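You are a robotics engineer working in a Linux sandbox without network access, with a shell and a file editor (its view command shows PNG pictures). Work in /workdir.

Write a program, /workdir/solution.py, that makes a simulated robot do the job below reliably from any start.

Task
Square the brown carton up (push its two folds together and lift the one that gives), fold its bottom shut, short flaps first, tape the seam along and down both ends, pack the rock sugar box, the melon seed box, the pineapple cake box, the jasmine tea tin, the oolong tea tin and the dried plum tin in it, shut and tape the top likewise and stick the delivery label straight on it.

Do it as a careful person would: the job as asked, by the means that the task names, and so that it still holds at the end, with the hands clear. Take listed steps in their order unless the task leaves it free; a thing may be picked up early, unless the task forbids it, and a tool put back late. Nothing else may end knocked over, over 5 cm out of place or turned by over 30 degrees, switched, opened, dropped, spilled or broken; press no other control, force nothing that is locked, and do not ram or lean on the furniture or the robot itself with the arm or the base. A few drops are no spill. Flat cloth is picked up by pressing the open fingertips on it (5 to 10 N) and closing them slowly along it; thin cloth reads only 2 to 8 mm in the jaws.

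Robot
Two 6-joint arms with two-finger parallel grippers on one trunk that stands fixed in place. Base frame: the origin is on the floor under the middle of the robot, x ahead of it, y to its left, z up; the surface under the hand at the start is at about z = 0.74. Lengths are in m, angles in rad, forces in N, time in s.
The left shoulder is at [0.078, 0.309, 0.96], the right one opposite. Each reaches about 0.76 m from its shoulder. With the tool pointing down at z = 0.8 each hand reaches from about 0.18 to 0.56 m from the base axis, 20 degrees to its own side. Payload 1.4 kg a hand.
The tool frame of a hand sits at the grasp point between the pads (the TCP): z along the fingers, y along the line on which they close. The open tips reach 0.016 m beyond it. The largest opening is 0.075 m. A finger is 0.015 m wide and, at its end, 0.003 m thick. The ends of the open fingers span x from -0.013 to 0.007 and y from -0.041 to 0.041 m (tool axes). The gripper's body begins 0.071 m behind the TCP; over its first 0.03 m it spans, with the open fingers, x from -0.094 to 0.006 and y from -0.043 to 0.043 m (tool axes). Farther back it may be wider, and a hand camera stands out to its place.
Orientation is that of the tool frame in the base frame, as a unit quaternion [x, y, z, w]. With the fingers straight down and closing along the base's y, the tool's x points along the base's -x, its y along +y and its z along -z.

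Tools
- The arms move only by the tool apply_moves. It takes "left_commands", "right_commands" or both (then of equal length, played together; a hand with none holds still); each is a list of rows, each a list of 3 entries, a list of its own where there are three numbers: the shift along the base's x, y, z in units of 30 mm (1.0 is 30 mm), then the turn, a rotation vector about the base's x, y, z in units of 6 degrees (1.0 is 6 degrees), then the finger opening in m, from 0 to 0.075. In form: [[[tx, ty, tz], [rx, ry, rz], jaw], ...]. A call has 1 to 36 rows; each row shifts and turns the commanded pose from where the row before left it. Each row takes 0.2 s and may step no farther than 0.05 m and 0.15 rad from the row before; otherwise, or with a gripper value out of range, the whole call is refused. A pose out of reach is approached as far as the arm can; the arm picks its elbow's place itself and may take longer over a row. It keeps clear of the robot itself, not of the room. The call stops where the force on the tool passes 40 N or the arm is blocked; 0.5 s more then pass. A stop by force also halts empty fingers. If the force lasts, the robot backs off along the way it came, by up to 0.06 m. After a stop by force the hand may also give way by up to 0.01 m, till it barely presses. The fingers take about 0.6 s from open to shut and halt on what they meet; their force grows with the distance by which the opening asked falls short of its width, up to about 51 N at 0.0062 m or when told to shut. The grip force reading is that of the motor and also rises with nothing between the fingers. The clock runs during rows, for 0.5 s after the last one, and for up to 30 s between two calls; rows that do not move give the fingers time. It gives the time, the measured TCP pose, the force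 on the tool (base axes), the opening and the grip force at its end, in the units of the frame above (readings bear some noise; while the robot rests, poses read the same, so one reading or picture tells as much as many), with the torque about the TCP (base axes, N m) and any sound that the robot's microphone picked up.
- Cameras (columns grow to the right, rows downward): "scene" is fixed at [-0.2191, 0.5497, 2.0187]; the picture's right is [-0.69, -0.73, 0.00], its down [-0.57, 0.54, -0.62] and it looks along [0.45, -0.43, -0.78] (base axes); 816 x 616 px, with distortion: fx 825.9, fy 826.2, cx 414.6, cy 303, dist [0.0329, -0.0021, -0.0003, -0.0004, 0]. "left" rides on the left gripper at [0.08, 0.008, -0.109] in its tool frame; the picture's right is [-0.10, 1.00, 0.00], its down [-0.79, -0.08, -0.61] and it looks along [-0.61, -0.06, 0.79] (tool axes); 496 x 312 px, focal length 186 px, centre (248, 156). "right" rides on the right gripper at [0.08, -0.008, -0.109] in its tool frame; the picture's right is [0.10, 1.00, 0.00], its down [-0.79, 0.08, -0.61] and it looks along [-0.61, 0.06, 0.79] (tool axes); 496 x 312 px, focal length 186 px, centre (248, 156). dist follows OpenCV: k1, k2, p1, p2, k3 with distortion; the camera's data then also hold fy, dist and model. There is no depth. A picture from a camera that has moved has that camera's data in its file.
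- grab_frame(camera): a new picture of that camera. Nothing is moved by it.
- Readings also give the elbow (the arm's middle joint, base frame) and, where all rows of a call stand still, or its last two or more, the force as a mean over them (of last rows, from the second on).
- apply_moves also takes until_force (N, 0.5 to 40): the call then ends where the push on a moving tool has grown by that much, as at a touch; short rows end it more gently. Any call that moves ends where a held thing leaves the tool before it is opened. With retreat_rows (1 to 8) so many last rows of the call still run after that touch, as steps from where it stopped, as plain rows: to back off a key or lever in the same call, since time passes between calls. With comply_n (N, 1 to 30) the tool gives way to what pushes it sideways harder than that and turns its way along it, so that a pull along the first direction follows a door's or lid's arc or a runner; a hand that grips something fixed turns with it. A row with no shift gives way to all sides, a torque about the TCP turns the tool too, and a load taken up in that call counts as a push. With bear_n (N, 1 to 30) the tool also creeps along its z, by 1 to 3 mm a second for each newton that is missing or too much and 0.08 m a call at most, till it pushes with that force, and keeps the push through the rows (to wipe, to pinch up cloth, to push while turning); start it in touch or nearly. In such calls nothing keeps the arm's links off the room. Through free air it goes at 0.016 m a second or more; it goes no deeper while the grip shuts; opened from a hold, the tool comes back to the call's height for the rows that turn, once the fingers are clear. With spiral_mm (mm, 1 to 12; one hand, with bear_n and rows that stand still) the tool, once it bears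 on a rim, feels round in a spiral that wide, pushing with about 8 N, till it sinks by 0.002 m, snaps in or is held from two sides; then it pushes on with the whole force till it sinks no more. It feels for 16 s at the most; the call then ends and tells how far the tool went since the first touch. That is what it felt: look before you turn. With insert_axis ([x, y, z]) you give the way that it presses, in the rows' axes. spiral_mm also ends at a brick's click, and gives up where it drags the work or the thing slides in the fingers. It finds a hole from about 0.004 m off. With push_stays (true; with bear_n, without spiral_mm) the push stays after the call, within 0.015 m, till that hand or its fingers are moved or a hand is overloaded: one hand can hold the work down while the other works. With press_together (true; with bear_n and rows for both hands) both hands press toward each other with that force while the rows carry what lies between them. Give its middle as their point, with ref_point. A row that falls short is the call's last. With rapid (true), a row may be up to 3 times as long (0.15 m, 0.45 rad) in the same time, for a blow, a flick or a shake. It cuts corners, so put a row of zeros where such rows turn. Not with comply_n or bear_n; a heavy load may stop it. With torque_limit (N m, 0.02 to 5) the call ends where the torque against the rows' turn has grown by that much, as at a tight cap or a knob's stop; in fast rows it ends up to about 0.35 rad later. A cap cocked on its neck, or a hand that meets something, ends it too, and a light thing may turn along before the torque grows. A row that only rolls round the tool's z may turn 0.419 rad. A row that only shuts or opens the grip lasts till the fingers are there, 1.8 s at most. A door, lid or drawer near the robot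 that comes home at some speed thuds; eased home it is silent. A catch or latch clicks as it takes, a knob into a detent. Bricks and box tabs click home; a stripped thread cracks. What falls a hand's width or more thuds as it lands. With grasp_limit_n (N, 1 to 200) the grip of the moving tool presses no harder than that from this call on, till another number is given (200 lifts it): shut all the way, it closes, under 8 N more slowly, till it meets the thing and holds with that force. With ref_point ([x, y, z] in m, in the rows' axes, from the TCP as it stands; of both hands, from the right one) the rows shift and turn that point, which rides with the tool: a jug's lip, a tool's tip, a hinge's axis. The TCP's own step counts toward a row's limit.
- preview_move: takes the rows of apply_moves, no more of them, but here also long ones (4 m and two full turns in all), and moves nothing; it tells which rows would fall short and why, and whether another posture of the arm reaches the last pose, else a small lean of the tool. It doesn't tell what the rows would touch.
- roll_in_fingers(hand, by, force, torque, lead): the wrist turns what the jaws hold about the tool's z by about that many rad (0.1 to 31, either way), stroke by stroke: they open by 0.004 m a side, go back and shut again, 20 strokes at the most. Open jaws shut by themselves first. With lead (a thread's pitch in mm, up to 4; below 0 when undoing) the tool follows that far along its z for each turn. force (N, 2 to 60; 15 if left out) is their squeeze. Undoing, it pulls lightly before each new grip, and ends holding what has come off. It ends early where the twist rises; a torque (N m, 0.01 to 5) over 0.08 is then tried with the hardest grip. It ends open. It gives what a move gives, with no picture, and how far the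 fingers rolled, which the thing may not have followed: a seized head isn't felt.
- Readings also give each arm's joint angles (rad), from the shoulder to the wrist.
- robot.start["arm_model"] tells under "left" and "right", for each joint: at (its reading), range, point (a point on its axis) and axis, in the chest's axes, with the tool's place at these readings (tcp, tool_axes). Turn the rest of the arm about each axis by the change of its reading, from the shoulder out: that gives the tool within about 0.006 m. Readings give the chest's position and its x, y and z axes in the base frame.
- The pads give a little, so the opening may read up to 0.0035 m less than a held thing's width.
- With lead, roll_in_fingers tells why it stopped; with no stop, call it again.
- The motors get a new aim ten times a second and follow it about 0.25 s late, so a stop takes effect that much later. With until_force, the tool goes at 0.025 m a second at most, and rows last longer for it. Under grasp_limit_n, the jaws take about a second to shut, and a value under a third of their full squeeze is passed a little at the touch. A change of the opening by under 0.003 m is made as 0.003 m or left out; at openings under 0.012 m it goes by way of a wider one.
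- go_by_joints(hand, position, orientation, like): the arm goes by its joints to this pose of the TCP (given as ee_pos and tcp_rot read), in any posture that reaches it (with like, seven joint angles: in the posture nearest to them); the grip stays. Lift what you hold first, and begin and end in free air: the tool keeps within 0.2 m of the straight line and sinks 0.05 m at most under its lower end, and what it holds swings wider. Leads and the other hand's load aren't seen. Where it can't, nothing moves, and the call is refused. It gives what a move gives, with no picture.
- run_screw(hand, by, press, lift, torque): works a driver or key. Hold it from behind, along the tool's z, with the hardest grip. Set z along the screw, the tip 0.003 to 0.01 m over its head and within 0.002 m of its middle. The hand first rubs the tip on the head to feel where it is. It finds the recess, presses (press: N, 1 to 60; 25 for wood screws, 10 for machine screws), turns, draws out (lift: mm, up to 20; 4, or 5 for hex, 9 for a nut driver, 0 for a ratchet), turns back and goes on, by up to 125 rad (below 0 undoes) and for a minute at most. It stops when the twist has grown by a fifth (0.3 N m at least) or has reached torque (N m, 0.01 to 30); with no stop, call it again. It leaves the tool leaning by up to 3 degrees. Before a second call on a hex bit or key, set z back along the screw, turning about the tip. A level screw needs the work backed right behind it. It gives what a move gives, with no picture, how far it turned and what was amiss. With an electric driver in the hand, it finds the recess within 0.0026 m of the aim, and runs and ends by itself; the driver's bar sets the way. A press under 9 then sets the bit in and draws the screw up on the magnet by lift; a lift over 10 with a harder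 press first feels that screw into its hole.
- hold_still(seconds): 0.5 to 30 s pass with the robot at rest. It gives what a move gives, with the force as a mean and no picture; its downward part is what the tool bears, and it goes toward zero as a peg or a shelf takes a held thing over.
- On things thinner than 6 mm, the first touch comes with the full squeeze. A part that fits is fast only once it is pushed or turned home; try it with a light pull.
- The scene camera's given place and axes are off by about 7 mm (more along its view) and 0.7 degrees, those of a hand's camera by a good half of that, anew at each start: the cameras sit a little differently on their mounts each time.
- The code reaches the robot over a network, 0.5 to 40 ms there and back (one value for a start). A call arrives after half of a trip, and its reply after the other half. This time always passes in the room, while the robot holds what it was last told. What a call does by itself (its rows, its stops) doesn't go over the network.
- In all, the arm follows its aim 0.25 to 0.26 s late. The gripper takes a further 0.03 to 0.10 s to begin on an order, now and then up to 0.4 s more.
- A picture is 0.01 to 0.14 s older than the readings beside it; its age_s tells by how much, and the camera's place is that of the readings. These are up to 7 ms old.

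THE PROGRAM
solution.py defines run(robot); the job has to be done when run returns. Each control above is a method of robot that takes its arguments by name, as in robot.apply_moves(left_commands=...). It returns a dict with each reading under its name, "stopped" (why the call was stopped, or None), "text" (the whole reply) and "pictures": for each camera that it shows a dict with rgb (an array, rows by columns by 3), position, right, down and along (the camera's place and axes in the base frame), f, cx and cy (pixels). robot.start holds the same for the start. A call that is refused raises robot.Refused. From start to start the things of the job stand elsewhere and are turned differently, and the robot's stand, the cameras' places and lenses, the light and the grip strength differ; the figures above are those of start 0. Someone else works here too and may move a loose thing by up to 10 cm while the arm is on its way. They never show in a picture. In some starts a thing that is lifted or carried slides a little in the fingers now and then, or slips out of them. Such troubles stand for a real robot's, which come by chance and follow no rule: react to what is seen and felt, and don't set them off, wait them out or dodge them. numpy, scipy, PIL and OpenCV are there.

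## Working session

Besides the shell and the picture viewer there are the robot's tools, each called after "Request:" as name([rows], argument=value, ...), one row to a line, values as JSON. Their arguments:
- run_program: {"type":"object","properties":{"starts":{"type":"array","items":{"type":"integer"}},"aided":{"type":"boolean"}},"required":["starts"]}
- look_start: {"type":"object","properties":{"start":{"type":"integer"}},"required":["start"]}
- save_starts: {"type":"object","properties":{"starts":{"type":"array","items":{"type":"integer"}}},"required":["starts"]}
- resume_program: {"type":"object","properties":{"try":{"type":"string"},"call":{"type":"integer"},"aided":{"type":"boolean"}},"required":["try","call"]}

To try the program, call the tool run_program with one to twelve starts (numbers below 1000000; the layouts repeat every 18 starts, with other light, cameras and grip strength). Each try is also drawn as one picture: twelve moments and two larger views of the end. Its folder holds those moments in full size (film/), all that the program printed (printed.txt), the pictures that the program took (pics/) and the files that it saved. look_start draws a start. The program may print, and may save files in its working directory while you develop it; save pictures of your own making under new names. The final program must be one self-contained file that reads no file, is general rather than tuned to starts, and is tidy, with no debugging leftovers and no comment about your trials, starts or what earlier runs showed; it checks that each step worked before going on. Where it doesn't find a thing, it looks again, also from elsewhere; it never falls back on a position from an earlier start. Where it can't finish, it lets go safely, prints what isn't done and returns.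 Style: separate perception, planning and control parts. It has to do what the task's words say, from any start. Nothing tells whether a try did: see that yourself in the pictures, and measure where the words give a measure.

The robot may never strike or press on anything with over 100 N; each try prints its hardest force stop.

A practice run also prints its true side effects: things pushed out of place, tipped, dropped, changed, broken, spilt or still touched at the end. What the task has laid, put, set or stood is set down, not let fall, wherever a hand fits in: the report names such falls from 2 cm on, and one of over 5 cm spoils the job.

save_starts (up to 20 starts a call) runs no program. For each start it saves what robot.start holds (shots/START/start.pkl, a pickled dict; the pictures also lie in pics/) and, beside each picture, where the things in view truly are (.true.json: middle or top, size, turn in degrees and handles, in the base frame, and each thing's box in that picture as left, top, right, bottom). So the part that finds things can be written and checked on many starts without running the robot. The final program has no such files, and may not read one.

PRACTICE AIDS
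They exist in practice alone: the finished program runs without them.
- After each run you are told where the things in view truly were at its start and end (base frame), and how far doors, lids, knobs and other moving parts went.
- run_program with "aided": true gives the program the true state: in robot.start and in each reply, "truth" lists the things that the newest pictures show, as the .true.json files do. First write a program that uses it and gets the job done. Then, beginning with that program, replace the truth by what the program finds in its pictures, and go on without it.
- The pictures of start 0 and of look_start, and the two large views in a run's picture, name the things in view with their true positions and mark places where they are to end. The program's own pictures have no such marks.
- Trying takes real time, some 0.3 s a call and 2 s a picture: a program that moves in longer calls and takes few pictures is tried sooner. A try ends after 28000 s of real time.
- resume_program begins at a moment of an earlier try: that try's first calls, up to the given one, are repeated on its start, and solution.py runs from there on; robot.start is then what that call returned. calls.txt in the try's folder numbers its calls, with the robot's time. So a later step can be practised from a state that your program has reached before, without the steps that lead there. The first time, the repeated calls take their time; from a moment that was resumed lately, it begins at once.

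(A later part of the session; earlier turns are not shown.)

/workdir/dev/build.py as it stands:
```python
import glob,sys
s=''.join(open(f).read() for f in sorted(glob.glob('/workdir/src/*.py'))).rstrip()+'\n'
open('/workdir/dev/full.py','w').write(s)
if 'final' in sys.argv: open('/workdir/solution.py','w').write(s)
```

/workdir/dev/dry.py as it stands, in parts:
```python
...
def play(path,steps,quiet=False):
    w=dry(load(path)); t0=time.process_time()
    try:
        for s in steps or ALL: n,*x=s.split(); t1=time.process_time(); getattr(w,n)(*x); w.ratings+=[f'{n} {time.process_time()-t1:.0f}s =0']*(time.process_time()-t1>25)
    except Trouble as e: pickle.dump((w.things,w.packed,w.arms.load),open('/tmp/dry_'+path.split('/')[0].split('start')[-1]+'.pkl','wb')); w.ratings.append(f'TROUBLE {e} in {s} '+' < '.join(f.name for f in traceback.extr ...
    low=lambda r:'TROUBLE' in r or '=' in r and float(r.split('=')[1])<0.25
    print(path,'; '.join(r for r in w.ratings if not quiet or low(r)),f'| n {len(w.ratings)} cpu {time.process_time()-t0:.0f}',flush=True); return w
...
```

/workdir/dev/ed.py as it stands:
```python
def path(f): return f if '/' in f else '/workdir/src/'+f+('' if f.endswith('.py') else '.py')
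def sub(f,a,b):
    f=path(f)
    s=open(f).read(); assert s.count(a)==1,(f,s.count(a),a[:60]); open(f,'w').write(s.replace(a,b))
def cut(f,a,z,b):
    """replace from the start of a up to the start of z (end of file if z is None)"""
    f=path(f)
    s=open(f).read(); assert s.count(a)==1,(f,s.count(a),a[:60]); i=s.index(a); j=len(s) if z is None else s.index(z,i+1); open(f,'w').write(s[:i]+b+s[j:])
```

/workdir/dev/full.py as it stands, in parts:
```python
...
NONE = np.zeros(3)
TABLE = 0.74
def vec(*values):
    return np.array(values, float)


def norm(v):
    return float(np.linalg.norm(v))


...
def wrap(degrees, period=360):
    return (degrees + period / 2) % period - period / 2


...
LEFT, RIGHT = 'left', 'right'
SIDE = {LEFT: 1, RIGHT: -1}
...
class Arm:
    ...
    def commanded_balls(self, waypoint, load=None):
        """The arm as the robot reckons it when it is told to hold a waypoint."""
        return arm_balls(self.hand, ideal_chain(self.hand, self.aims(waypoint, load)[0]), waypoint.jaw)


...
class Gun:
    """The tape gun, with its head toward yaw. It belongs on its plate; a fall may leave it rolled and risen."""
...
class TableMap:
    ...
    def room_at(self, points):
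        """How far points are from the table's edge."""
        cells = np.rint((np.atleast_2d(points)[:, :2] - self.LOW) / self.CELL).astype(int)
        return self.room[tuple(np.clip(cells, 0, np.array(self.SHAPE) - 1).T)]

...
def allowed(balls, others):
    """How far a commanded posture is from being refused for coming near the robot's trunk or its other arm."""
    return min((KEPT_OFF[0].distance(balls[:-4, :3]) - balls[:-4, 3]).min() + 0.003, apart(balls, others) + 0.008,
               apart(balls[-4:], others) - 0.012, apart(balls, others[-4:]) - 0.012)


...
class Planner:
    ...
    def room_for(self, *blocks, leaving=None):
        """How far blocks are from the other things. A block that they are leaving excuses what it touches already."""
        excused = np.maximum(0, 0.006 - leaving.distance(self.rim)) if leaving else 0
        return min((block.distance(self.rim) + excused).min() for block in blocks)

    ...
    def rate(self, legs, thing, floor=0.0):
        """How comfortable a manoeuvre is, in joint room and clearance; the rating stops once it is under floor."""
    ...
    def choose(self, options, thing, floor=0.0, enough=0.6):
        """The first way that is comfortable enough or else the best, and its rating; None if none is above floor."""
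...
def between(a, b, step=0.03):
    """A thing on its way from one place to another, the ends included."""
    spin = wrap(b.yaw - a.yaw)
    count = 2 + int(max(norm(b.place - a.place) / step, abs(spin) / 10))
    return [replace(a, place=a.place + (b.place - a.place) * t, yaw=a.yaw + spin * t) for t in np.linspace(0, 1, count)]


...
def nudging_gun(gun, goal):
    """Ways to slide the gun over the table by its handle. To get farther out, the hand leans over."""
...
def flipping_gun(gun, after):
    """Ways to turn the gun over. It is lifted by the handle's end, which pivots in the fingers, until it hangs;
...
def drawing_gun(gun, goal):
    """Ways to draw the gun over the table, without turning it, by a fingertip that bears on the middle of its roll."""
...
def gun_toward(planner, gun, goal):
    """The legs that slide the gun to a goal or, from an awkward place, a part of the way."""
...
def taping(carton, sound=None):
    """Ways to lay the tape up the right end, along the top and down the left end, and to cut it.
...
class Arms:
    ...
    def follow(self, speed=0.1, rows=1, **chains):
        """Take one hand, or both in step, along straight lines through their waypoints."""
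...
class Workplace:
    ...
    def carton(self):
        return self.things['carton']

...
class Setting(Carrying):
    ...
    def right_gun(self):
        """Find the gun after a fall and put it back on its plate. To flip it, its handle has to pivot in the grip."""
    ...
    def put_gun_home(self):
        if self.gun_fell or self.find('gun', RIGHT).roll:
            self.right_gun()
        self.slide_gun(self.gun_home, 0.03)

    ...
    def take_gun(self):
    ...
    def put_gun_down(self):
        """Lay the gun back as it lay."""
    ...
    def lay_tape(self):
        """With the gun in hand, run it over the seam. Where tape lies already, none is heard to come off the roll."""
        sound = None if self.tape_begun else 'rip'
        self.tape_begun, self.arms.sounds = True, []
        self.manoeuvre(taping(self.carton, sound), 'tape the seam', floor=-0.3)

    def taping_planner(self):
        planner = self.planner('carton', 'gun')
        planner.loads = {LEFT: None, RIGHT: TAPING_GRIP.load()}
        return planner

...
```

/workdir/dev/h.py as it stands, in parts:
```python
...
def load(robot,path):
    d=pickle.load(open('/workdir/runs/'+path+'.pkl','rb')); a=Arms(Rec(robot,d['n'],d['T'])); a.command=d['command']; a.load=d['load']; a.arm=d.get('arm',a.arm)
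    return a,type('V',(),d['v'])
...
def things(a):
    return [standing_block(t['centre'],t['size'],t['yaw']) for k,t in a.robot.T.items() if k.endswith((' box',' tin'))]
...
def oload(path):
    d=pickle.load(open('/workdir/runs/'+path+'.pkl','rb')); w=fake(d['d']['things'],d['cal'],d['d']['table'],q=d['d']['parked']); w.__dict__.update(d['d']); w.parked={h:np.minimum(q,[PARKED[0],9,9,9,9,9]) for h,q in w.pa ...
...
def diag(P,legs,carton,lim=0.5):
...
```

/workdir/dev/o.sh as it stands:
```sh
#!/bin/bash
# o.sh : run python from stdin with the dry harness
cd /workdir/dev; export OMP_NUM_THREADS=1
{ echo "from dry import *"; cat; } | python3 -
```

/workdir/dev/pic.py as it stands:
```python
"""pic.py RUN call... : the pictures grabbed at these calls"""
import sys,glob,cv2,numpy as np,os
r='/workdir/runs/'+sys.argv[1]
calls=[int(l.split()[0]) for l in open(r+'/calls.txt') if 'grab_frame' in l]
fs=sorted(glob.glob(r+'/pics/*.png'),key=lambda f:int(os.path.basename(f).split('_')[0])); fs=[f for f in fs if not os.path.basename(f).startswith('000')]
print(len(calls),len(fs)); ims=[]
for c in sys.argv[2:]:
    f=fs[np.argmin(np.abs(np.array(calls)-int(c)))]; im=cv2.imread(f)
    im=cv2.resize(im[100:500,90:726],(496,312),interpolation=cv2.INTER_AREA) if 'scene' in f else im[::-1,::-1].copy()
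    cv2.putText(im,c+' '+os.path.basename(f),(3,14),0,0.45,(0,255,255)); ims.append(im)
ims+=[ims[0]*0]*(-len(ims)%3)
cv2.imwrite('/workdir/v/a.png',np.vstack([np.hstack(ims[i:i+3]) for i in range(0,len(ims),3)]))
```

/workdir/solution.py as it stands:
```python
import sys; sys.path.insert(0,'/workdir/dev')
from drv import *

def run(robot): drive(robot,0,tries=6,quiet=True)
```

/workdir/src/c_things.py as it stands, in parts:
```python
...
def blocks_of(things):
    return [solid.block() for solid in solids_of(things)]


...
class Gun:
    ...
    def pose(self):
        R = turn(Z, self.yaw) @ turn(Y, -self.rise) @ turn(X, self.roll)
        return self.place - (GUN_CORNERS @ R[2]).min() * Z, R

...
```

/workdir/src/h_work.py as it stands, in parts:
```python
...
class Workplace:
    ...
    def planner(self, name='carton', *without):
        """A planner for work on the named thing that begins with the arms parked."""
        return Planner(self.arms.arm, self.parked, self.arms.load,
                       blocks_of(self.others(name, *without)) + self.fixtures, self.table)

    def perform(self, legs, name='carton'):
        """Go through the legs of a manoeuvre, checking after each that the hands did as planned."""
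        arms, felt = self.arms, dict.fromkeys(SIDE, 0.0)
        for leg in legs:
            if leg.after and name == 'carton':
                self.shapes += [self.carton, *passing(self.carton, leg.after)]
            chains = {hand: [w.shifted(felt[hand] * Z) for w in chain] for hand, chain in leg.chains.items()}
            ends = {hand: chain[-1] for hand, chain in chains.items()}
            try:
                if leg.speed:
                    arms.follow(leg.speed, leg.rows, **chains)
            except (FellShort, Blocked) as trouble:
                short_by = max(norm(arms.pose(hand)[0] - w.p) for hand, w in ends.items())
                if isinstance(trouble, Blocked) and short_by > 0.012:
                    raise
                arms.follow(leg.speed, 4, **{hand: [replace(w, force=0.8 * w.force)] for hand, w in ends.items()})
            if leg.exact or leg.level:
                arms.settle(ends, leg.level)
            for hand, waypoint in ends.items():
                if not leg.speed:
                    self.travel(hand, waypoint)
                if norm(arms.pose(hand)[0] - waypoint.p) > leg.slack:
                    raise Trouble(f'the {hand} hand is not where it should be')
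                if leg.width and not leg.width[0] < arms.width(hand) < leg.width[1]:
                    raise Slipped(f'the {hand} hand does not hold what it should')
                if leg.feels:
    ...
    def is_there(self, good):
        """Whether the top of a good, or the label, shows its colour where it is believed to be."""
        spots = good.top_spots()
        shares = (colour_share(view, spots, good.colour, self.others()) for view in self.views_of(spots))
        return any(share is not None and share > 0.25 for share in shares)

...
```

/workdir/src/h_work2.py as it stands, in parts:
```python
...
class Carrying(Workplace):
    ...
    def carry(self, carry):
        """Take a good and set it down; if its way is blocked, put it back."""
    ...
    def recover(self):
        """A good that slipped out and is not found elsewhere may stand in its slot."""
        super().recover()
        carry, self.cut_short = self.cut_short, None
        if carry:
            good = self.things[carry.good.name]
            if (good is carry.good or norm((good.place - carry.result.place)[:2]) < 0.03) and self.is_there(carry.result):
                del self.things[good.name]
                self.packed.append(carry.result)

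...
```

```bash
cd /workdir && grep -n "def allowed" -A16 src/*.py; grep -n "def commanded_balls" -A10 src/*.py; grep -n "def oload" -A14 dev/h.py; sed -n 100,135p runs/140_start158/log.txt | cut -c1-200; python3 dev/build.py; timeout 200 dev/o.sh <<'E'
w=dry(oload('140_start158/trouble'))
c=w.carton; print(c.place,c.yaw,c.flaps, w.things.keys())
for h in SIDE: w.arms.load[h]=None
P=w.taping_planner()
for legs in taping(c):
    out=[]
    for i in (9,10,11,12,13,14,15):
        pass
    com={}
    for i,leg in enumerate(legs):
        lo=9
        for ws in zip(*leg.chains.values()):
            for h,x in zip(leg.chains,ws):
                com[h]=P.arms[h].commanded_balls(x,P.loads[h])
            if len(com)==2: lo=min(lo,allowed(com[LEFT],com[RIGHT]))
        out.append(f'{lo*1e3:.0f}')
    print(round(P.rate(legs,c,-1),2),' '.join(out[8:]))
E
```

```text
src/e_travel.py:19:def allowed(balls, others):
src/e_travel.py-20-    """How far a commanded posture is from being refused for coming near the robot's trunk or its other arm."""
src/e_travel.py-21-    return min((KEPT_OFF[0].distance(balls[:-4, :3]) - balls[:-4, 3]).min() + 0.003, apart(balls, others) + 0.008,
src/e_travel.py-22-               apart(balls[-4:], others) - 0.012, apart(balls, others[-4:]) - 0.012)
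src/e_travel.py-23-
src/e_travel.py-24-
src/e_travel.py-25-class Space:
src/e_travel.py-26-    """What one arm has to keep clear of; its fingers and its load may touch the work."""
src/e_travel.py-27-
src/e_travel.py-28-    def __init__(self, arm, blocks, others=None, load=None, work=()):
src/e_travel.py-29-        self.arm, self.others, self.load, self.work = arm, others, load, len(work)
src/e_travel.py-30-        self.blocks = blocks = [*work, *blocks, *KEPT_OFF]
src/e_travel.py-31-        self.middles = np.array([b.middle for b in blocks])
src/e_travel.py-32-        self.halves = np.array([b.half for b in blocks])
src/e_travel.py-33-        self.axes = np.array([b.axes for b in blocks])
src/e_travel.py-34-        self.rounds = np.array([[b.is_round] for b in blocks])
src/e_travel.py-35-
src/b_arm.py:168:    def commanded_balls(self, waypoint, load=None):
src/b_arm.py-169-        """The arm as the robot reckons it when it is told to hold a waypoint."""
src/b_arm.py-170-        return arm_balls(self.hand, ideal_chain(self.hand, self.aims(waypoint, load)[0]), waypoint.jaw)
src/b_arm.py-171-
src/b_arm.py-172-
src/b_arm.py-173-@dataclass
src/b_arm.py-174-class Load:
src/b_arm.py-175-    """What a hand holds: its weight, centre of mass and balls, in the tool frame."""
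src/b_arm.py-176-    weight: float
src/b_arm.py-177-    centre: np.ndarray
src/b_arm.py-178-    balls: np.ndarray
54:def oload(path):
55-    d=pickle.load(open('/workdir/runs/'+path+'.pkl','rb')); w=fake(d['d']['things'],d['cal'],d['d']['table'],q=d['d']['parked']); w.__dict__.update(d['d']); w.parked={h:np.minimum(q,[PARKED[0],9,9,9,9,9]) for h,q in w.parked.items()}; w.T=d['T']; w.fixtures=w.table.blocks(); return w
56-def why(space,w,fingers=True):
57-    q,room=space.arm.joints(w.p,w.R); b=space.arm.balls(q,w.jaw,space.load)[0 if fingers else TIP_BALLS:-4]
58-    g=box_distance((b[None,:,:3]-space.middles[:,None])@space.axes,space.halves[:,None],space.rounds)-b[:,3]; i,j=np.unravel_index(g.argmin(),g.shape)
59-    return f'room {room:.2f} q {np.degrees(q).round()} clr {space.clearance(q,w.jaw,fingers):.3f} block {space.middles[i]} {g.min():.3f} ball {j-len(b)} table {(b[:,2]-b[:,3]).min()-TABLE:.3f}'
60-import traceback
61-def watch(w):
62-    """keep every view with the things as then believed"""
63-    w.eyes.seen=[]; shoot=w.eyes.shoot
64-    def sh(c):
65-        s=shoot(c); v=w.eyes.calibration.view(s)
66-        w.eyes.seen.append((w.arms.robot.n,c,replace(v,rgb=v.rgb.astype(np.float16)),dict(w.things),dict(w.arms.robot.T))); del w.eyes.seen[:-24]; return s
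67-    w.eyes.shoot=sh
68-def dump(w): pickle.dump(w.eyes.seen,open('views.pkl','wb'))
   8 [ 535 -167  792] y-55 t90 sh90 B 93 90 90 90 T 90 87 44 49 l e[0 3 3] F[ 0  0 -2]
   9 [ 535 -167  792] y-55 t90 sh90 B 93 90 90 90 T 90 87 44 64 l e[1 3 1] F[-1 -1 -3]
   10 [ 535 -167  792] y-55 t90 sh90 B 93 90 90 90 T 90 87 44 80 l e[ 1  4 -2] F[ 0  0 -3]
   11 [ 536 -169  792] y-55 t90 sh90 B 93 90 90 90 T 90 87 44 51 l e[1 2 2] F[ 1 -2 -2]
   13 [ 536 -169  792] y-55 t90 sh90 B 93 90 90 90 T 90 87 44 45 l e[-1  0  2] F[0 1 1]
   saw [ 407 -258  793] y-56 sh91 96 89 44 42 | true [ 536 -169  792] y-55 t90 sh90 B 93 90 90 90 T 90 87 44 45
   3 [ 504 -149  792] y-53 t90 sh90 B 93 90 90 90 T 90 87 44 45 l e[ 5 -4 19] F[ 0 -4 -1] r e[-3  1  3] F[-4  7 -1]
   saw [ 377 -241  793] y-54 sh91 94 85 44 45 | true [ 503 -149  792] y-54 t90 sh90 B 93 90 90 90 T 90 87 44 45
   3 [ 503 -149  792] y-54 t90 sh90 B 93 90 90 90 T 90 87 44 45 r e[-2 -4  0] F[ 0 -1  1]
   4 [ 503 -149  792] y-54 t90 sh90 B 93 90 90 90 T 90 90 86 86 l e[-5  6 -2] F[-1  1 -9]
   5 [ 503 -149  792] y-54 t90 sh90 B 93 90 90 90 T 90 90 90 90 l e[-5  6 -5] F[  0   1 -11] r e[-3 -4  2] F[ 1 -1  0]
   7 [ 503 -149  792] y-54 t90 sh90 B 93 90 90 90 T 90 90 90 90 r e[-1 -6 -3] F[-1  1 -7]
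   10 [ 503 -149  792] y-54 t90 sh90 B 92 90 90 90 T 90 90 90 90 r e[ 0 -8 -4] F[ 1  1 -3]
   short: ['left hand out of reach, approached as far as the arm can: row 17 (row 17: the arm would meet the other arm; short by 0.011 m and 0.035 rad)']
   short: ['left hand out of reach, approached as far as the arm can: row 3 (row 3: the arm would meet the other arm; short by 0.013 m and 0.035 rad)']
   at leg 12 of 18 [ 503 -149  792] y-54 t90 sh90 B 92 90 90 90 T 90 90 90 90 [-4.  8. -2.] 0.0
Trying again: a pose is out of reach.
   recover at call 718 [ 503 -149  792] y-54 t90 sh90 B 92 90 90 90 T 90 90 90 90
   saw [ 377 -240  793] y-55 sh90 90 90 90 90 | true [ 503 -149  792] y-54 t90 sh90 B 92 90 90 90 T 90 90 90 90
   3 [ 503 -149  792] y-54 t90 sh90 B 92 90 90 90 T 90 90 90 90 r e[-2 -6  2] F[0 1 2]
   4 [ 503 -149  792] y-54 t90 sh90 B 92 90 90 90 T 90 90 90 90 l e[-4  4 -4] F[ -2   1 -12]
   10 [ 503 -149  792] y-54 t90 sh90 B 92 90 90 90 T 90 90 90 90 r e[-2 -9 -5] F[ 1 -1 -4]
   short: ['left hand out of reach, approached as far as the arm can: row 16 (row 16: the arm would meet the other arm; short by 0.011 m and 0.035 rad)']
   short: ['left hand out of reach, approached as far as the arm can: row 3 (row 3: the arm would meet the other arm; short by 0.013 m and 0.035 rad)']
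   at leg 12 of 18 [ 503 -149  792] y-54 t90 sh90 B 92 90 90 90 T 90 90 90 90 [ 1. 12. -3.] 0.0
Trying again: a pose is out of reach.
   recover at call 799 [ 503 -149  792] y-54 t90 sh90 B 92 90 90 90 T 90 90 90 90
   saw [ 376 -240  793] y-55 sh90 90 90 90 90 | true [ 503 -149  792] y-54 t90 sh90 B 92 90 90 90 T 90 90 90 90
   3 [ 503 -149  792] y-54 t90 sh90 B 92 90 90 90 T 90 90 90 90 r e[-3 -5  3] F[-1  0  1]
   4 [ 503 -149  792] y-54 t90 sh90 B 92 90 90 90 T 90 90 90 90 l e[-3  4 -6] F[  1  -1 -11]
   10 [ 503 -149  792] y-54 t90 sh90 B 92 90 90 90 T 90 90 90 90 r e[-3 -7 -4] F[ 0  0 -4]
   short: ['left hand out of reach, approached as far as the arm can: row 16 (row 16: the arm would meet the other arm; short by 0.014 m and 0.035 rad)']
   short: ['left hand out of reach, approached as far as the arm can: row 3 (row 3: the arm would meet the other arm; short by 0.012 m and 0.035 rad)']
   at leg 12 of 18 [ 503 -149  792] y-54 t90 sh90 B 92 90 90 90 T 90 90 90 90 [-1. 12. -0.] 0.0
Trying again: a pose is out of reach.
   recover at call 878 [ 503 -149  792] y-54 t90 sh90 B 92 90 90 90 T 90 90 90 90
[ 0.438 -0.196  0.74 ] -54.58868074471236 {'left': 90.0, 'right': 90.0, 'near': 90.0, 'far': 90.0} dict_keys(['carton', 'feeder'])
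-0.61 56 75 62 16 -1 10 21 26 18 21
-1.28 56 75 62 19 -2 12 19 26 18 21
-0.61 56 73 53 16 2 23 39 38 22 36
0.33 56 73 53 28 12 19 35 38 22 36
-1.12 56 75 62 16 1 12 23 28 20 23
-1.12 56 75 62 19 1 15 22 28 20 23
```

```bash
cd /workdir && timeout 200 dev/o.sh <<'E'
w=dry(oload('140_start165/trouble'))
g=w.things['gun']; print(g, w.gun_home, w.carton.place, w.table.room_at(g.place))
E
ls runs/140_start165/pics | tail -3; python3 dev/pic.py 140_start165 980 985 986
```

```text
Gun(place=array([ 0.559, -0.562,  0.74 ]), yaw=np.float64(142.29609314520857), roll=180, rise=4) Gun(place=array([ 0.462, -0.642,  0.74 ]), yaw=np.float64(30.228321501558458), roll=0.0, rise=0.0) [ 0.451 -0.134  0.74 ] [0.315]
998_right.png
999_scene.json
999_scene.png
199 199
```

View /workdir/v/a.png

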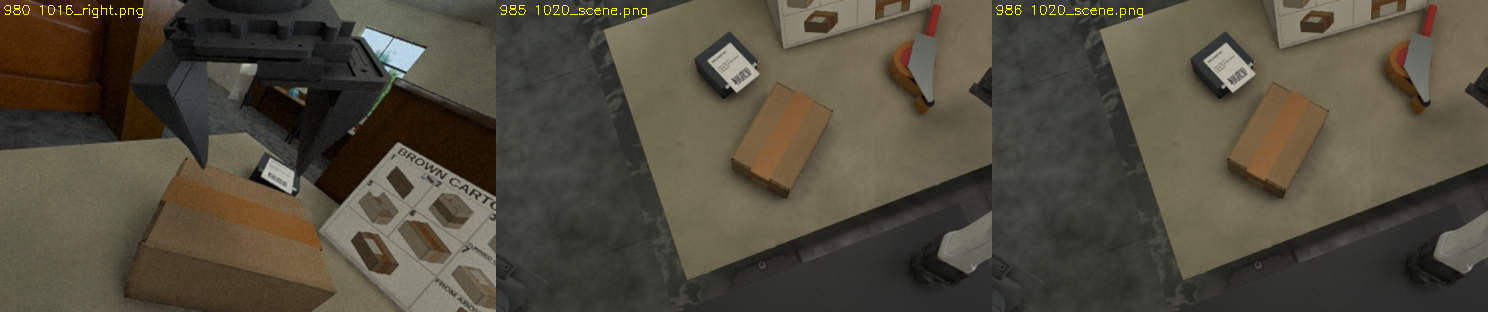

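```bash
cd /workdir/dev && python3 - <<'E'
from ed import *
sub('h_work2.py','''            if (good is carry.good or norm((good.place - carry.result.place)[:2]) < 0.03) and self.is_there(carry.result):
''','''            elsewhere = good is not carry.good and norm((good.place - carry.result.place)[:2]) > 0.03
            if not elsewhere and self.is_there(carry.result):
''')
sub('h_work.py','''            try:
                if leg.speed:
                    arms.follow(leg.speed, leg.rows, **chains)
            except (FellShort, Blocked) as trouble:
                short_by = max(norm(arms.pose(hand)[0] - w.p) for hand, w in ends.items())
                if isinstance(trouble, Blocked) and short_by > 0.012:
                    raise
                arms.follow(leg.speed, 4, **{hand: [replace(w, force=0.8 * w.force)] for hand, w in ends.items()})
''','''            if leg.speed:
                self.follow(leg, chains)
''')
sub('h_work.py','''    def perform(self, legs, name='carton'):
''','''    def follow(self, leg, chains):
        """Follow the chains of a leg. Hands that fall short try once more, pushing less, and have to end near."""
        def short_by():
            return max(norm(self.arms.pose(hand)[0] - chain[-1].p) for hand, chain in chains.items())

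        try:
            return self.arms.follow(leg.speed, leg.rows, **chains)
        except (FellShort, Blocked) as trouble:
            if isinstance(trouble, Blocked) and short_by() > 0.012:
                raise
        try:
            self.arms.follow(leg.speed, 4, **{hand: [replace(chain[-1], force=0.8 * chain[-1].force)]
                                              for hand, chain in chains.items()})
        except FellShort:
            if short_by() > 0.018:
                raise

    def perform(self, legs, name='carton'):
''')
E
cd /workdir; awk 'length>120' src/*.py; python3 dev/build.py; timeout 300 dev/o.sh <<'E'
w=dry(oload('140_start165/trouble'))
g=w.things['gun']; P=w.planner('gun')
print('room',P.room_for(*blocks_of([g])),[ (b.middle,b.half) for b in w.fixtures])
import time
t=time.time()
for x in (0.32,0.36,0.40,0.44,0.48):
  for y in (-0.56,-0.48,-0.40,-0.32):
    stop=replace(g,place=vec(x,y,TABLE))
    room=min(P.room_for(*blocks_of(between(g,stop)[1:])),9)
    r=P.choose(drawing_gun(g,stop),g,-3,0.4)[1]
    r2=P.choose(nudging_gun(stop,stop),stop,-1,0.4)[1]
    print(x,y,f'room {room:.3f} draw {r:.2f} handle {r2:.2f}',f'{time.time()-t:.0f}')
E
grep -n "^class Gun" -A48 src/c_things.py
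```

```text
room 0.04661187205208493 [(array([ 1.03 , -0.925,  0.89 ]), array([0.3 , 0.03, 0.15])), (array([ 0.83 , -0.865,  0.815]), array([0.3  , 0.03 , 0.075])), (array([ 0.75 , -0.805,  0.815]), array([0.3  , 0.03 , 0.075])), (array([ 1.13 , -0.685,  0.89 ]), array([0.3 , 0.03, 0.15])), (array([ 1.02 , -0.625,  0.89 ]), array([0.3 , 0.03, 0.15])), (array([ 1.09 , -0.565,  0.89 ]), array([0.3 , 0.03, 0.15])), (array([ 1.04 , -0.505,  0.89 ]), array([0.3 , 0.03, 0.15])), (array([ 1.04 , -0.445,  0.89 ]), array([0.3 , 0.03, 0.15])), (array([ 1.03 , -0.385,  0.89 ]), array([0.3 , 0.03, 0.15])), (array([ 1.04 , -0.325,  0.89 ]), array([0.3 , 0.03, 0.15])), (array([ 1.04 , -0.265,  0.89 ]), array([0.3 , 0.03, 0.15]))]
0.32 -0.56 room 0.073 draw 1.00 handle 1.00 0
0.32 -0.48 room 0.019 draw -1.33 handle 0.88 0
0.32 -0.4 room 0.048 draw -3.00 handle 0.52 0
0.32 -0.32 room 0.068 draw -3.00 handle 0.90 0
0.36 -0.56 room 0.075 draw 0.88 handle 0.18 1
0.36 -0.48 room 0.053 draw 1.00 handle 1.00 1
0.36 -0.4 room 0.070 draw -0.53 handle 1.00 1
0.36 -0.32 room 0.057 draw -1.40 handle 0.49 1
0.4 -0.56 room 0.073 draw 1.00 handle -0.72 1
0.4 -0.48 room 0.073 draw 1.00 handle 0.60 1
0.4 -0.4 room 0.068 draw 0.71 handle 1.00 1
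0.4 -0.32 room 0.027 draw 1.00 handle 0.85 1
0.44 -0.56 room 0.076 draw 1.00 handle -0.73 1
0.44 -0.48 room 0.071 draw 1.00 handle -0.08 1
0.44 -0.4 room 0.057 draw 1.00 handle 0.55 1
0.44 -0.32 room -0.003 draw 1.00 handle 1.00 1
0.48 -0.56 room 0.073 draw 1.00 handle -0.72 1
0.48 -0.48 room 0.067 draw 1.00 handle -0.72 1
0.48 -0.4 room 0.046 draw 1.00 handle 0.46 2
0.48 -0.32 room -0.025 draw 0.45 handle 0.88 2
274:class Gun:
275-    """The tape gun, with its head toward yaw. It belongs on its plate; a fall may leave it rolled and risen."""
276-    place: np.ndarray
277-    yaw: float
278-    roll: float = 0.0
279-    rise: float = 0.0
280-
281-    def pose(self):
282-        R = turn(Z, self.yaw) @ turn(Y, -self.rise) @ turn(X, self.roll)
283-        return self.place - (GUN_CORNERS @ R[2]).min() * Z, R
284-
285-    def on_edge(self):
286-        return bool(self.roll % 180)
287-
288-    def handle(self, along):
289-        p, R = self.pose()
290-        return p + R @ vec(along, GUN_HANDLE[1], 0)
291-
292-    def ways_up(self):
293-        return [replace(self, roll=roll, rise=rise)
294-                for roll, rise in ((0, 0), (180, 4), (90, 6), (-90, 21), (-90, -15), (-90, -50))]
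295-
296-    def solids(self):
297-        p, R = self.pose()
298-        return [part.moved(R, p) for part in GUN_PARTS + (GUN_UNDERSIDE if self.roll == 180 else [])]
299-
300-
```

```bash
cd /workdir; timeout 300 dev/o.sh <<'E'
w=dry(oload('140_start165/trouble'))
gun=w.things['gun']; planner=w.planner('gun')
import time
t=time.time()
def roomiest(lying, x, yaw):
    return max((replace(lying, place=vec(x, y, TABLE), yaw=yaw) for y in (-0.47, -0.52, -0.42, -0.57)),
               key=lambda place: min(0.05, planner.room_for(*blocks_of([place]))))
landings = [roomiest(Gun(NONE, 0), 0.42, yaw) for yaw in (-10, -60, 40, -110)]
print([(l.place[1],planner.table.room_at(l.place)) for l in landings])
for yaw in range(-180,180,30):
    s=roomiest(gun,0.42,yaw)
    r=[round(planner.choose(flipping_gun(s,e),s,-1,0.4)[1],2) for e in landings]
    try: l=gun_toward(planner,gun,s); a=[x.after for x in l if x.after]
    except NoRoom as e: a=e
    print(yaw,s.place,r,a,f'{time.time()-t:.0f}')
E
```

```text
[(np.float64(-0.47), array([0.181], dtype=float32)), (np.float64(-0.47), array([0.181], dtype=float32)), (np.float64(-0.47), array([0.181], dtype=float32)), (np.float64(-0.47), array([0.181], dtype=float32))]
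-180 [ 0.42 -0.47  0.74] [np.float64(0.17), np.float64(0.03), -1, np.float64(-0.72)] [Gun(place=array([ 0.44, -0.4 ,  0.74]), yaw=np.float64(142.29609314520857), roll=180, rise=4)] 1
-150 [ 0.42 -0.47  0.74] [np.float64(-0.56), np.float64(-0.56), np.float64(-0.53), np.float64(-0.72)] [Gun(place=array([ 0.44, -0.4 ,  0.74]), yaw=np.float64(142.29609314520857), roll=180, rise=4)] 2
-120 [ 0.42 -0.47  0.74] [-1, -1, -1, -1] [Gun(place=array([ 0.44, -0.4 ,  0.74]), yaw=np.float64(142.29609314520857), roll=180, rise=4)] 4
-90 [ 0.42 -0.47  0.74] [-1, -1, -1, -1] [Gun(place=array([ 0.44, -0.4 ,  0.74]), yaw=np.float64(142.29609314520857), roll=180, rise=4)] 5
-60 [ 0.42 -0.47  0.74] [-1, -1, -1, np.float64(-0.9)] [Gun(place=array([ 0.44, -0.4 ,  0.74]), yaw=np.float64(142.29609314520857), roll=180, rise=4)] 7
-30 [ 0.42 -0.47  0.74] [-1, -1, -1, -1] [Gun(place=array([ 0.44, -0.4 ,  0.74]), yaw=np.float64(142.29609314520857), roll=180, rise=4)] 8
0 [ 0.42 -0.47  0.74] [-1, -1, -1, -1] [Gun(place=array([ 0.44, -0.4 ,  0.74]), yaw=np.float64(142.29609314520857), roll=180, rise=4)] 9
30 [ 0.42 -0.47  0.74] [-1, -1, -1, np.float64(-0.72)] [Gun(place=array([ 0.44, -0.4 ,  0.74]), yaw=np.float64(142.29609314520857), roll=180, rise=4)] 10
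60 [ 0.42 -0.52  0.74] [-1, -1, -1, np.float64(-0.89)] [Gun(place=array([ 0.44, -0.44,  0.74]), yaw=np.float64(142.29609314520857), roll=180, rise=4)] 12
90 [ 0.42 -0.47  0.74] [np.float64(-0.46), np.float64(-0.46), -1, np.float64(-0.6)] [Gun(place=array([ 0.44, -0.4 ,  0.74]), yaw=np.float64(142.29609314520857), roll=180, rise=4)] 13
120 [ 0.42 -0.47  0.74] [np.float64(0.17), np.float64(0.03), -1, np.float64(-0.72)] [Gun(place=array([ 0.44, -0.4 ,  0.74]), yaw=np.float64(142.29609314520857), roll=180, rise=4)] 14
150 [ 0.42 -0.47  0.74] [np.float64(0.17), np.float64(0.03), -1, np.float64(-0.72)] [Gun(place=array([ 0.44, -0.4 ,  0.74]), yaw=np.float64(142.29609314520857), roll=180, rise=4)] 15
```

```bash
cd /workdir; timeout 300 dev/o.sh <<'E'
w=dry(oload('140_start165/trouble'))
gun=w.things['gun']; planner=w.planner('gun')
import time
t=time.time()
for x,y in ((0.42,-0.47),(0.42,-0.52),(0.42,-0.57),(0.38,-0.5),(0.46,-0.47),(0.38,-0.56)):
    out=[]
    for yaw in (90,120,150,180):
        s=replace(gun,place=vec(x,y,TABLE),yaw=yaw)
        out.append([round(float(planner.choose(flipping_gun(s,Gun(vec(x,y,TABLE),e)),s,0,0.4)[1]),2) for e in (-10,-60,40)])
    print(x,y,out,f'{time.time()-t:.0f}')
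s=replace(gun,place=vec(0.42,-0.47,TABLE),yaw=150)
legs=planner.choose(flipping_gun(s,Gun(vec(0.42,-0.47,TABLE),-10)),s,0,0.4)[0]
diag(planner,legs,s)
E
```

```text
0.42 -0.47 [[0.0, 0.0, 0.0], [0.17, 0.03, 0.0], [0.17, 0.03, 0.0], [0.17, 0.03, 0.0]] 1
0.42 -0.52 [[0.0, 0.0, 0.0], [0.0, 0.0, 0.0], [0.0, 0.0, 0.0], [0.0, 0.0, 0.0]] 3
0.42 -0.57 [[0.0, 0.0, 0.0], [0.0, 0.0, 0.0], [0.0, 0.0, 0.0], [0.0, 0.0, 0.0]] 4
0.38 -0.5 [[0.0, 0.0, 0.0], [0.28, 0.36, 0.0], [0.28, 0.36, 0.0], [0.28, 0.32, 0.0]] 5
0.46 -0.47 [[0.0, 0.0, 0.0], [0.0, 0.0, 0.0], [0.0, 0.0, 0.0], [0.0, 0.0, 0.0]] 6
0.38 -0.56 [[0.0, 0.0, 0.0], [0.0, 0.13, 0.0], [0.0, 0.13, 0.0], [0.0, 0.0, 0.0]] 7
 leg 3 rightq 0.17 #10 q [-25.  35.  47.  85.  89. -15.] aim [-25.  34.  46.  85.  89. -15.]
 leg 3 rightc 0.47 #17 block 25 [0.   0.   0.45] ball 32/44
 leg 4 rightc 0.47 #0 block 30 [0.   0.   0.45] ball 32/44
 leg 5 rightc 0.47 #0 block 30 [0.   0.   0.45] ball 32/44
 leg 6 rightc 0.48 #0 block 30 [0.   0.   0.45] ball 32/44
```

```bash
cd /workdir; timeout 300 dev/o.sh <<'E'
w=dry(oload('140_start165/trouble'))
gun=w.things['gun']; planner=w.planner('gun')
import time
t=time.time()
for x,y in ((0.39,-0.47),(0.40,-0.47),(0.39,-0.44),(0.38,-0.47),(0.36,-0.5),(0.40,-0.43)):
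    out=[]
    for yaw in (120,150,180,210):
        s=replace(gun,place=vec(x,y,TABLE),yaw=yaw)
        out.append([round(float(planner.choose(flipping_gun(s,Gun(vec(x,y,TABLE),e)),s,0,0.4)[1]),2) for e in (-10,-60)])
    print(x,y,out,f'{time.time()-t:.0f}')
E
```

```text
0.39 -0.47 [[0.05, 0.31], [0.05, 0.31], [0.05, 0.31], [0.0, 0.0]] 1
0.4 -0.47 [[0.05, 0.23], [0.05, 0.23], [0.05, 0.23], [0.0, 0.0]] 2
0.39 -0.44 [[0.0, 0.31], [0.0, 0.31], [0.0, 0.31], [0.0, 0.0]] 3
0.38 -0.47 [[0.05, 0.38], [0.05, 0.38], [0.05, 0.38], [0.0, 0.0]] 4
0.36 -0.5 [[0.38, 0.5], [0.38, 0.5], [0.32, 0.32], [0.0, 0.0]] 5
0.4 -0.43 [[0.0, 0.23], [0.0, 0.23], [0.0, 0.23], [0.0, 0.0]] 6
```

```bash
cd /workdir/dev && python3 - <<'E'
from ed import *
sub('f3_tape.py','''    landings = [roomiest(Gun(NONE, 0), 0.42, yaw) for yaw in (-10, -60, 40, -110)]
    sites = [roomiest(gun, 0.42, yaw) for yaw in sorted(range(-180, 180, 30), key=lambda yaw: abs(wrap(yaw - gun.yaw)))]
''','''    yaws = sorted(range(-180, 180, 30), key=lambda yaw: abs(wrap(yaw - gun.yaw)))
    landings = [roomiest(Gun(NONE, 0), x, yaw) for x in (0.42, 0.37) for yaw in (-10, -60, 40, -110)]
    sites = [roomiest(gun, x, yaw) for x in (0.42, 0.37) for yaw in yaws]
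''')
E
cd /workdir; awk 'length>120' src/*.py; python3 dev/build.py; (timeout 250 dev/o.sh <<'E'
import time; t=time.time()
w=dry(oload('140_start165/trouble'))
p=w.perform
def pp(legs,*n):
    p(legs,*n)
    if n: print(w.things.get('gun'),f'{time.time()-t:.0f}')
w.perform=pp
w.right_gun(); w.take_gun(); w.lay_tape(); w.put_gun_down(); w.put_gun_home(); print(w.ratings)
E
) & (timeout 250 dev/o.sh <<'E'
play('138_start149/0',[],True)
E
); wait
```

```text
Gun(place=array([ 0.44, -0.4 ,  0.74]), yaw=np.float64(142.29609314520857), roll=180, rise=4) 2
Gun(place=array([ 0.37, -0.47,  0.74]), yaw=-60, roll=0.0, rise=0.0) 3
Gun(place=array([ 0.4 , -0.47,  0.74]), yaw=20, roll=0.0, rise=0.0) 5
Gun(place=array([ 0.392, -0.463,  0.74 ]), yaw=32, roll=0.0, rise=0.0) 5
None 6
Gun(place=array([ 0.462, -0.642,  0.74 ]), yaw=np.float64(30.228321501558458), roll=0.0, rise=0.0) 6
['take tape gun@.40,-.47,20=.7', 'tape seam@.45,-.13,-50=.5']
138_start149/0 roll carton@.40,-.09,-96=.2 | n 37 cpu 37
```

```bash
cd /workdir && python3 dev/build.py final && cp solution.py dev/final_c.py && wc -l solution.py && python3 -m pyflakes solution.py 2>&1 | head; grep -n -E "open\(|pickle|truth|/workdir" solution.py | head; python3 -c "import solution; print(solution.run)"
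```

```text
3545 solution.py
python3.13: No module named pyflakes
715:    def is_open(self, pixels):
723:        return (self.depth(points) > 0.03) & self.is_open(self.project(points))
847:        clear = view.is_open(line)
1502:        return view.is_open(spots).mean() - 0.02 * norm(q - PARKED) if is_clear else -1
<function run at 0x7f3b10c8c9a0>
```

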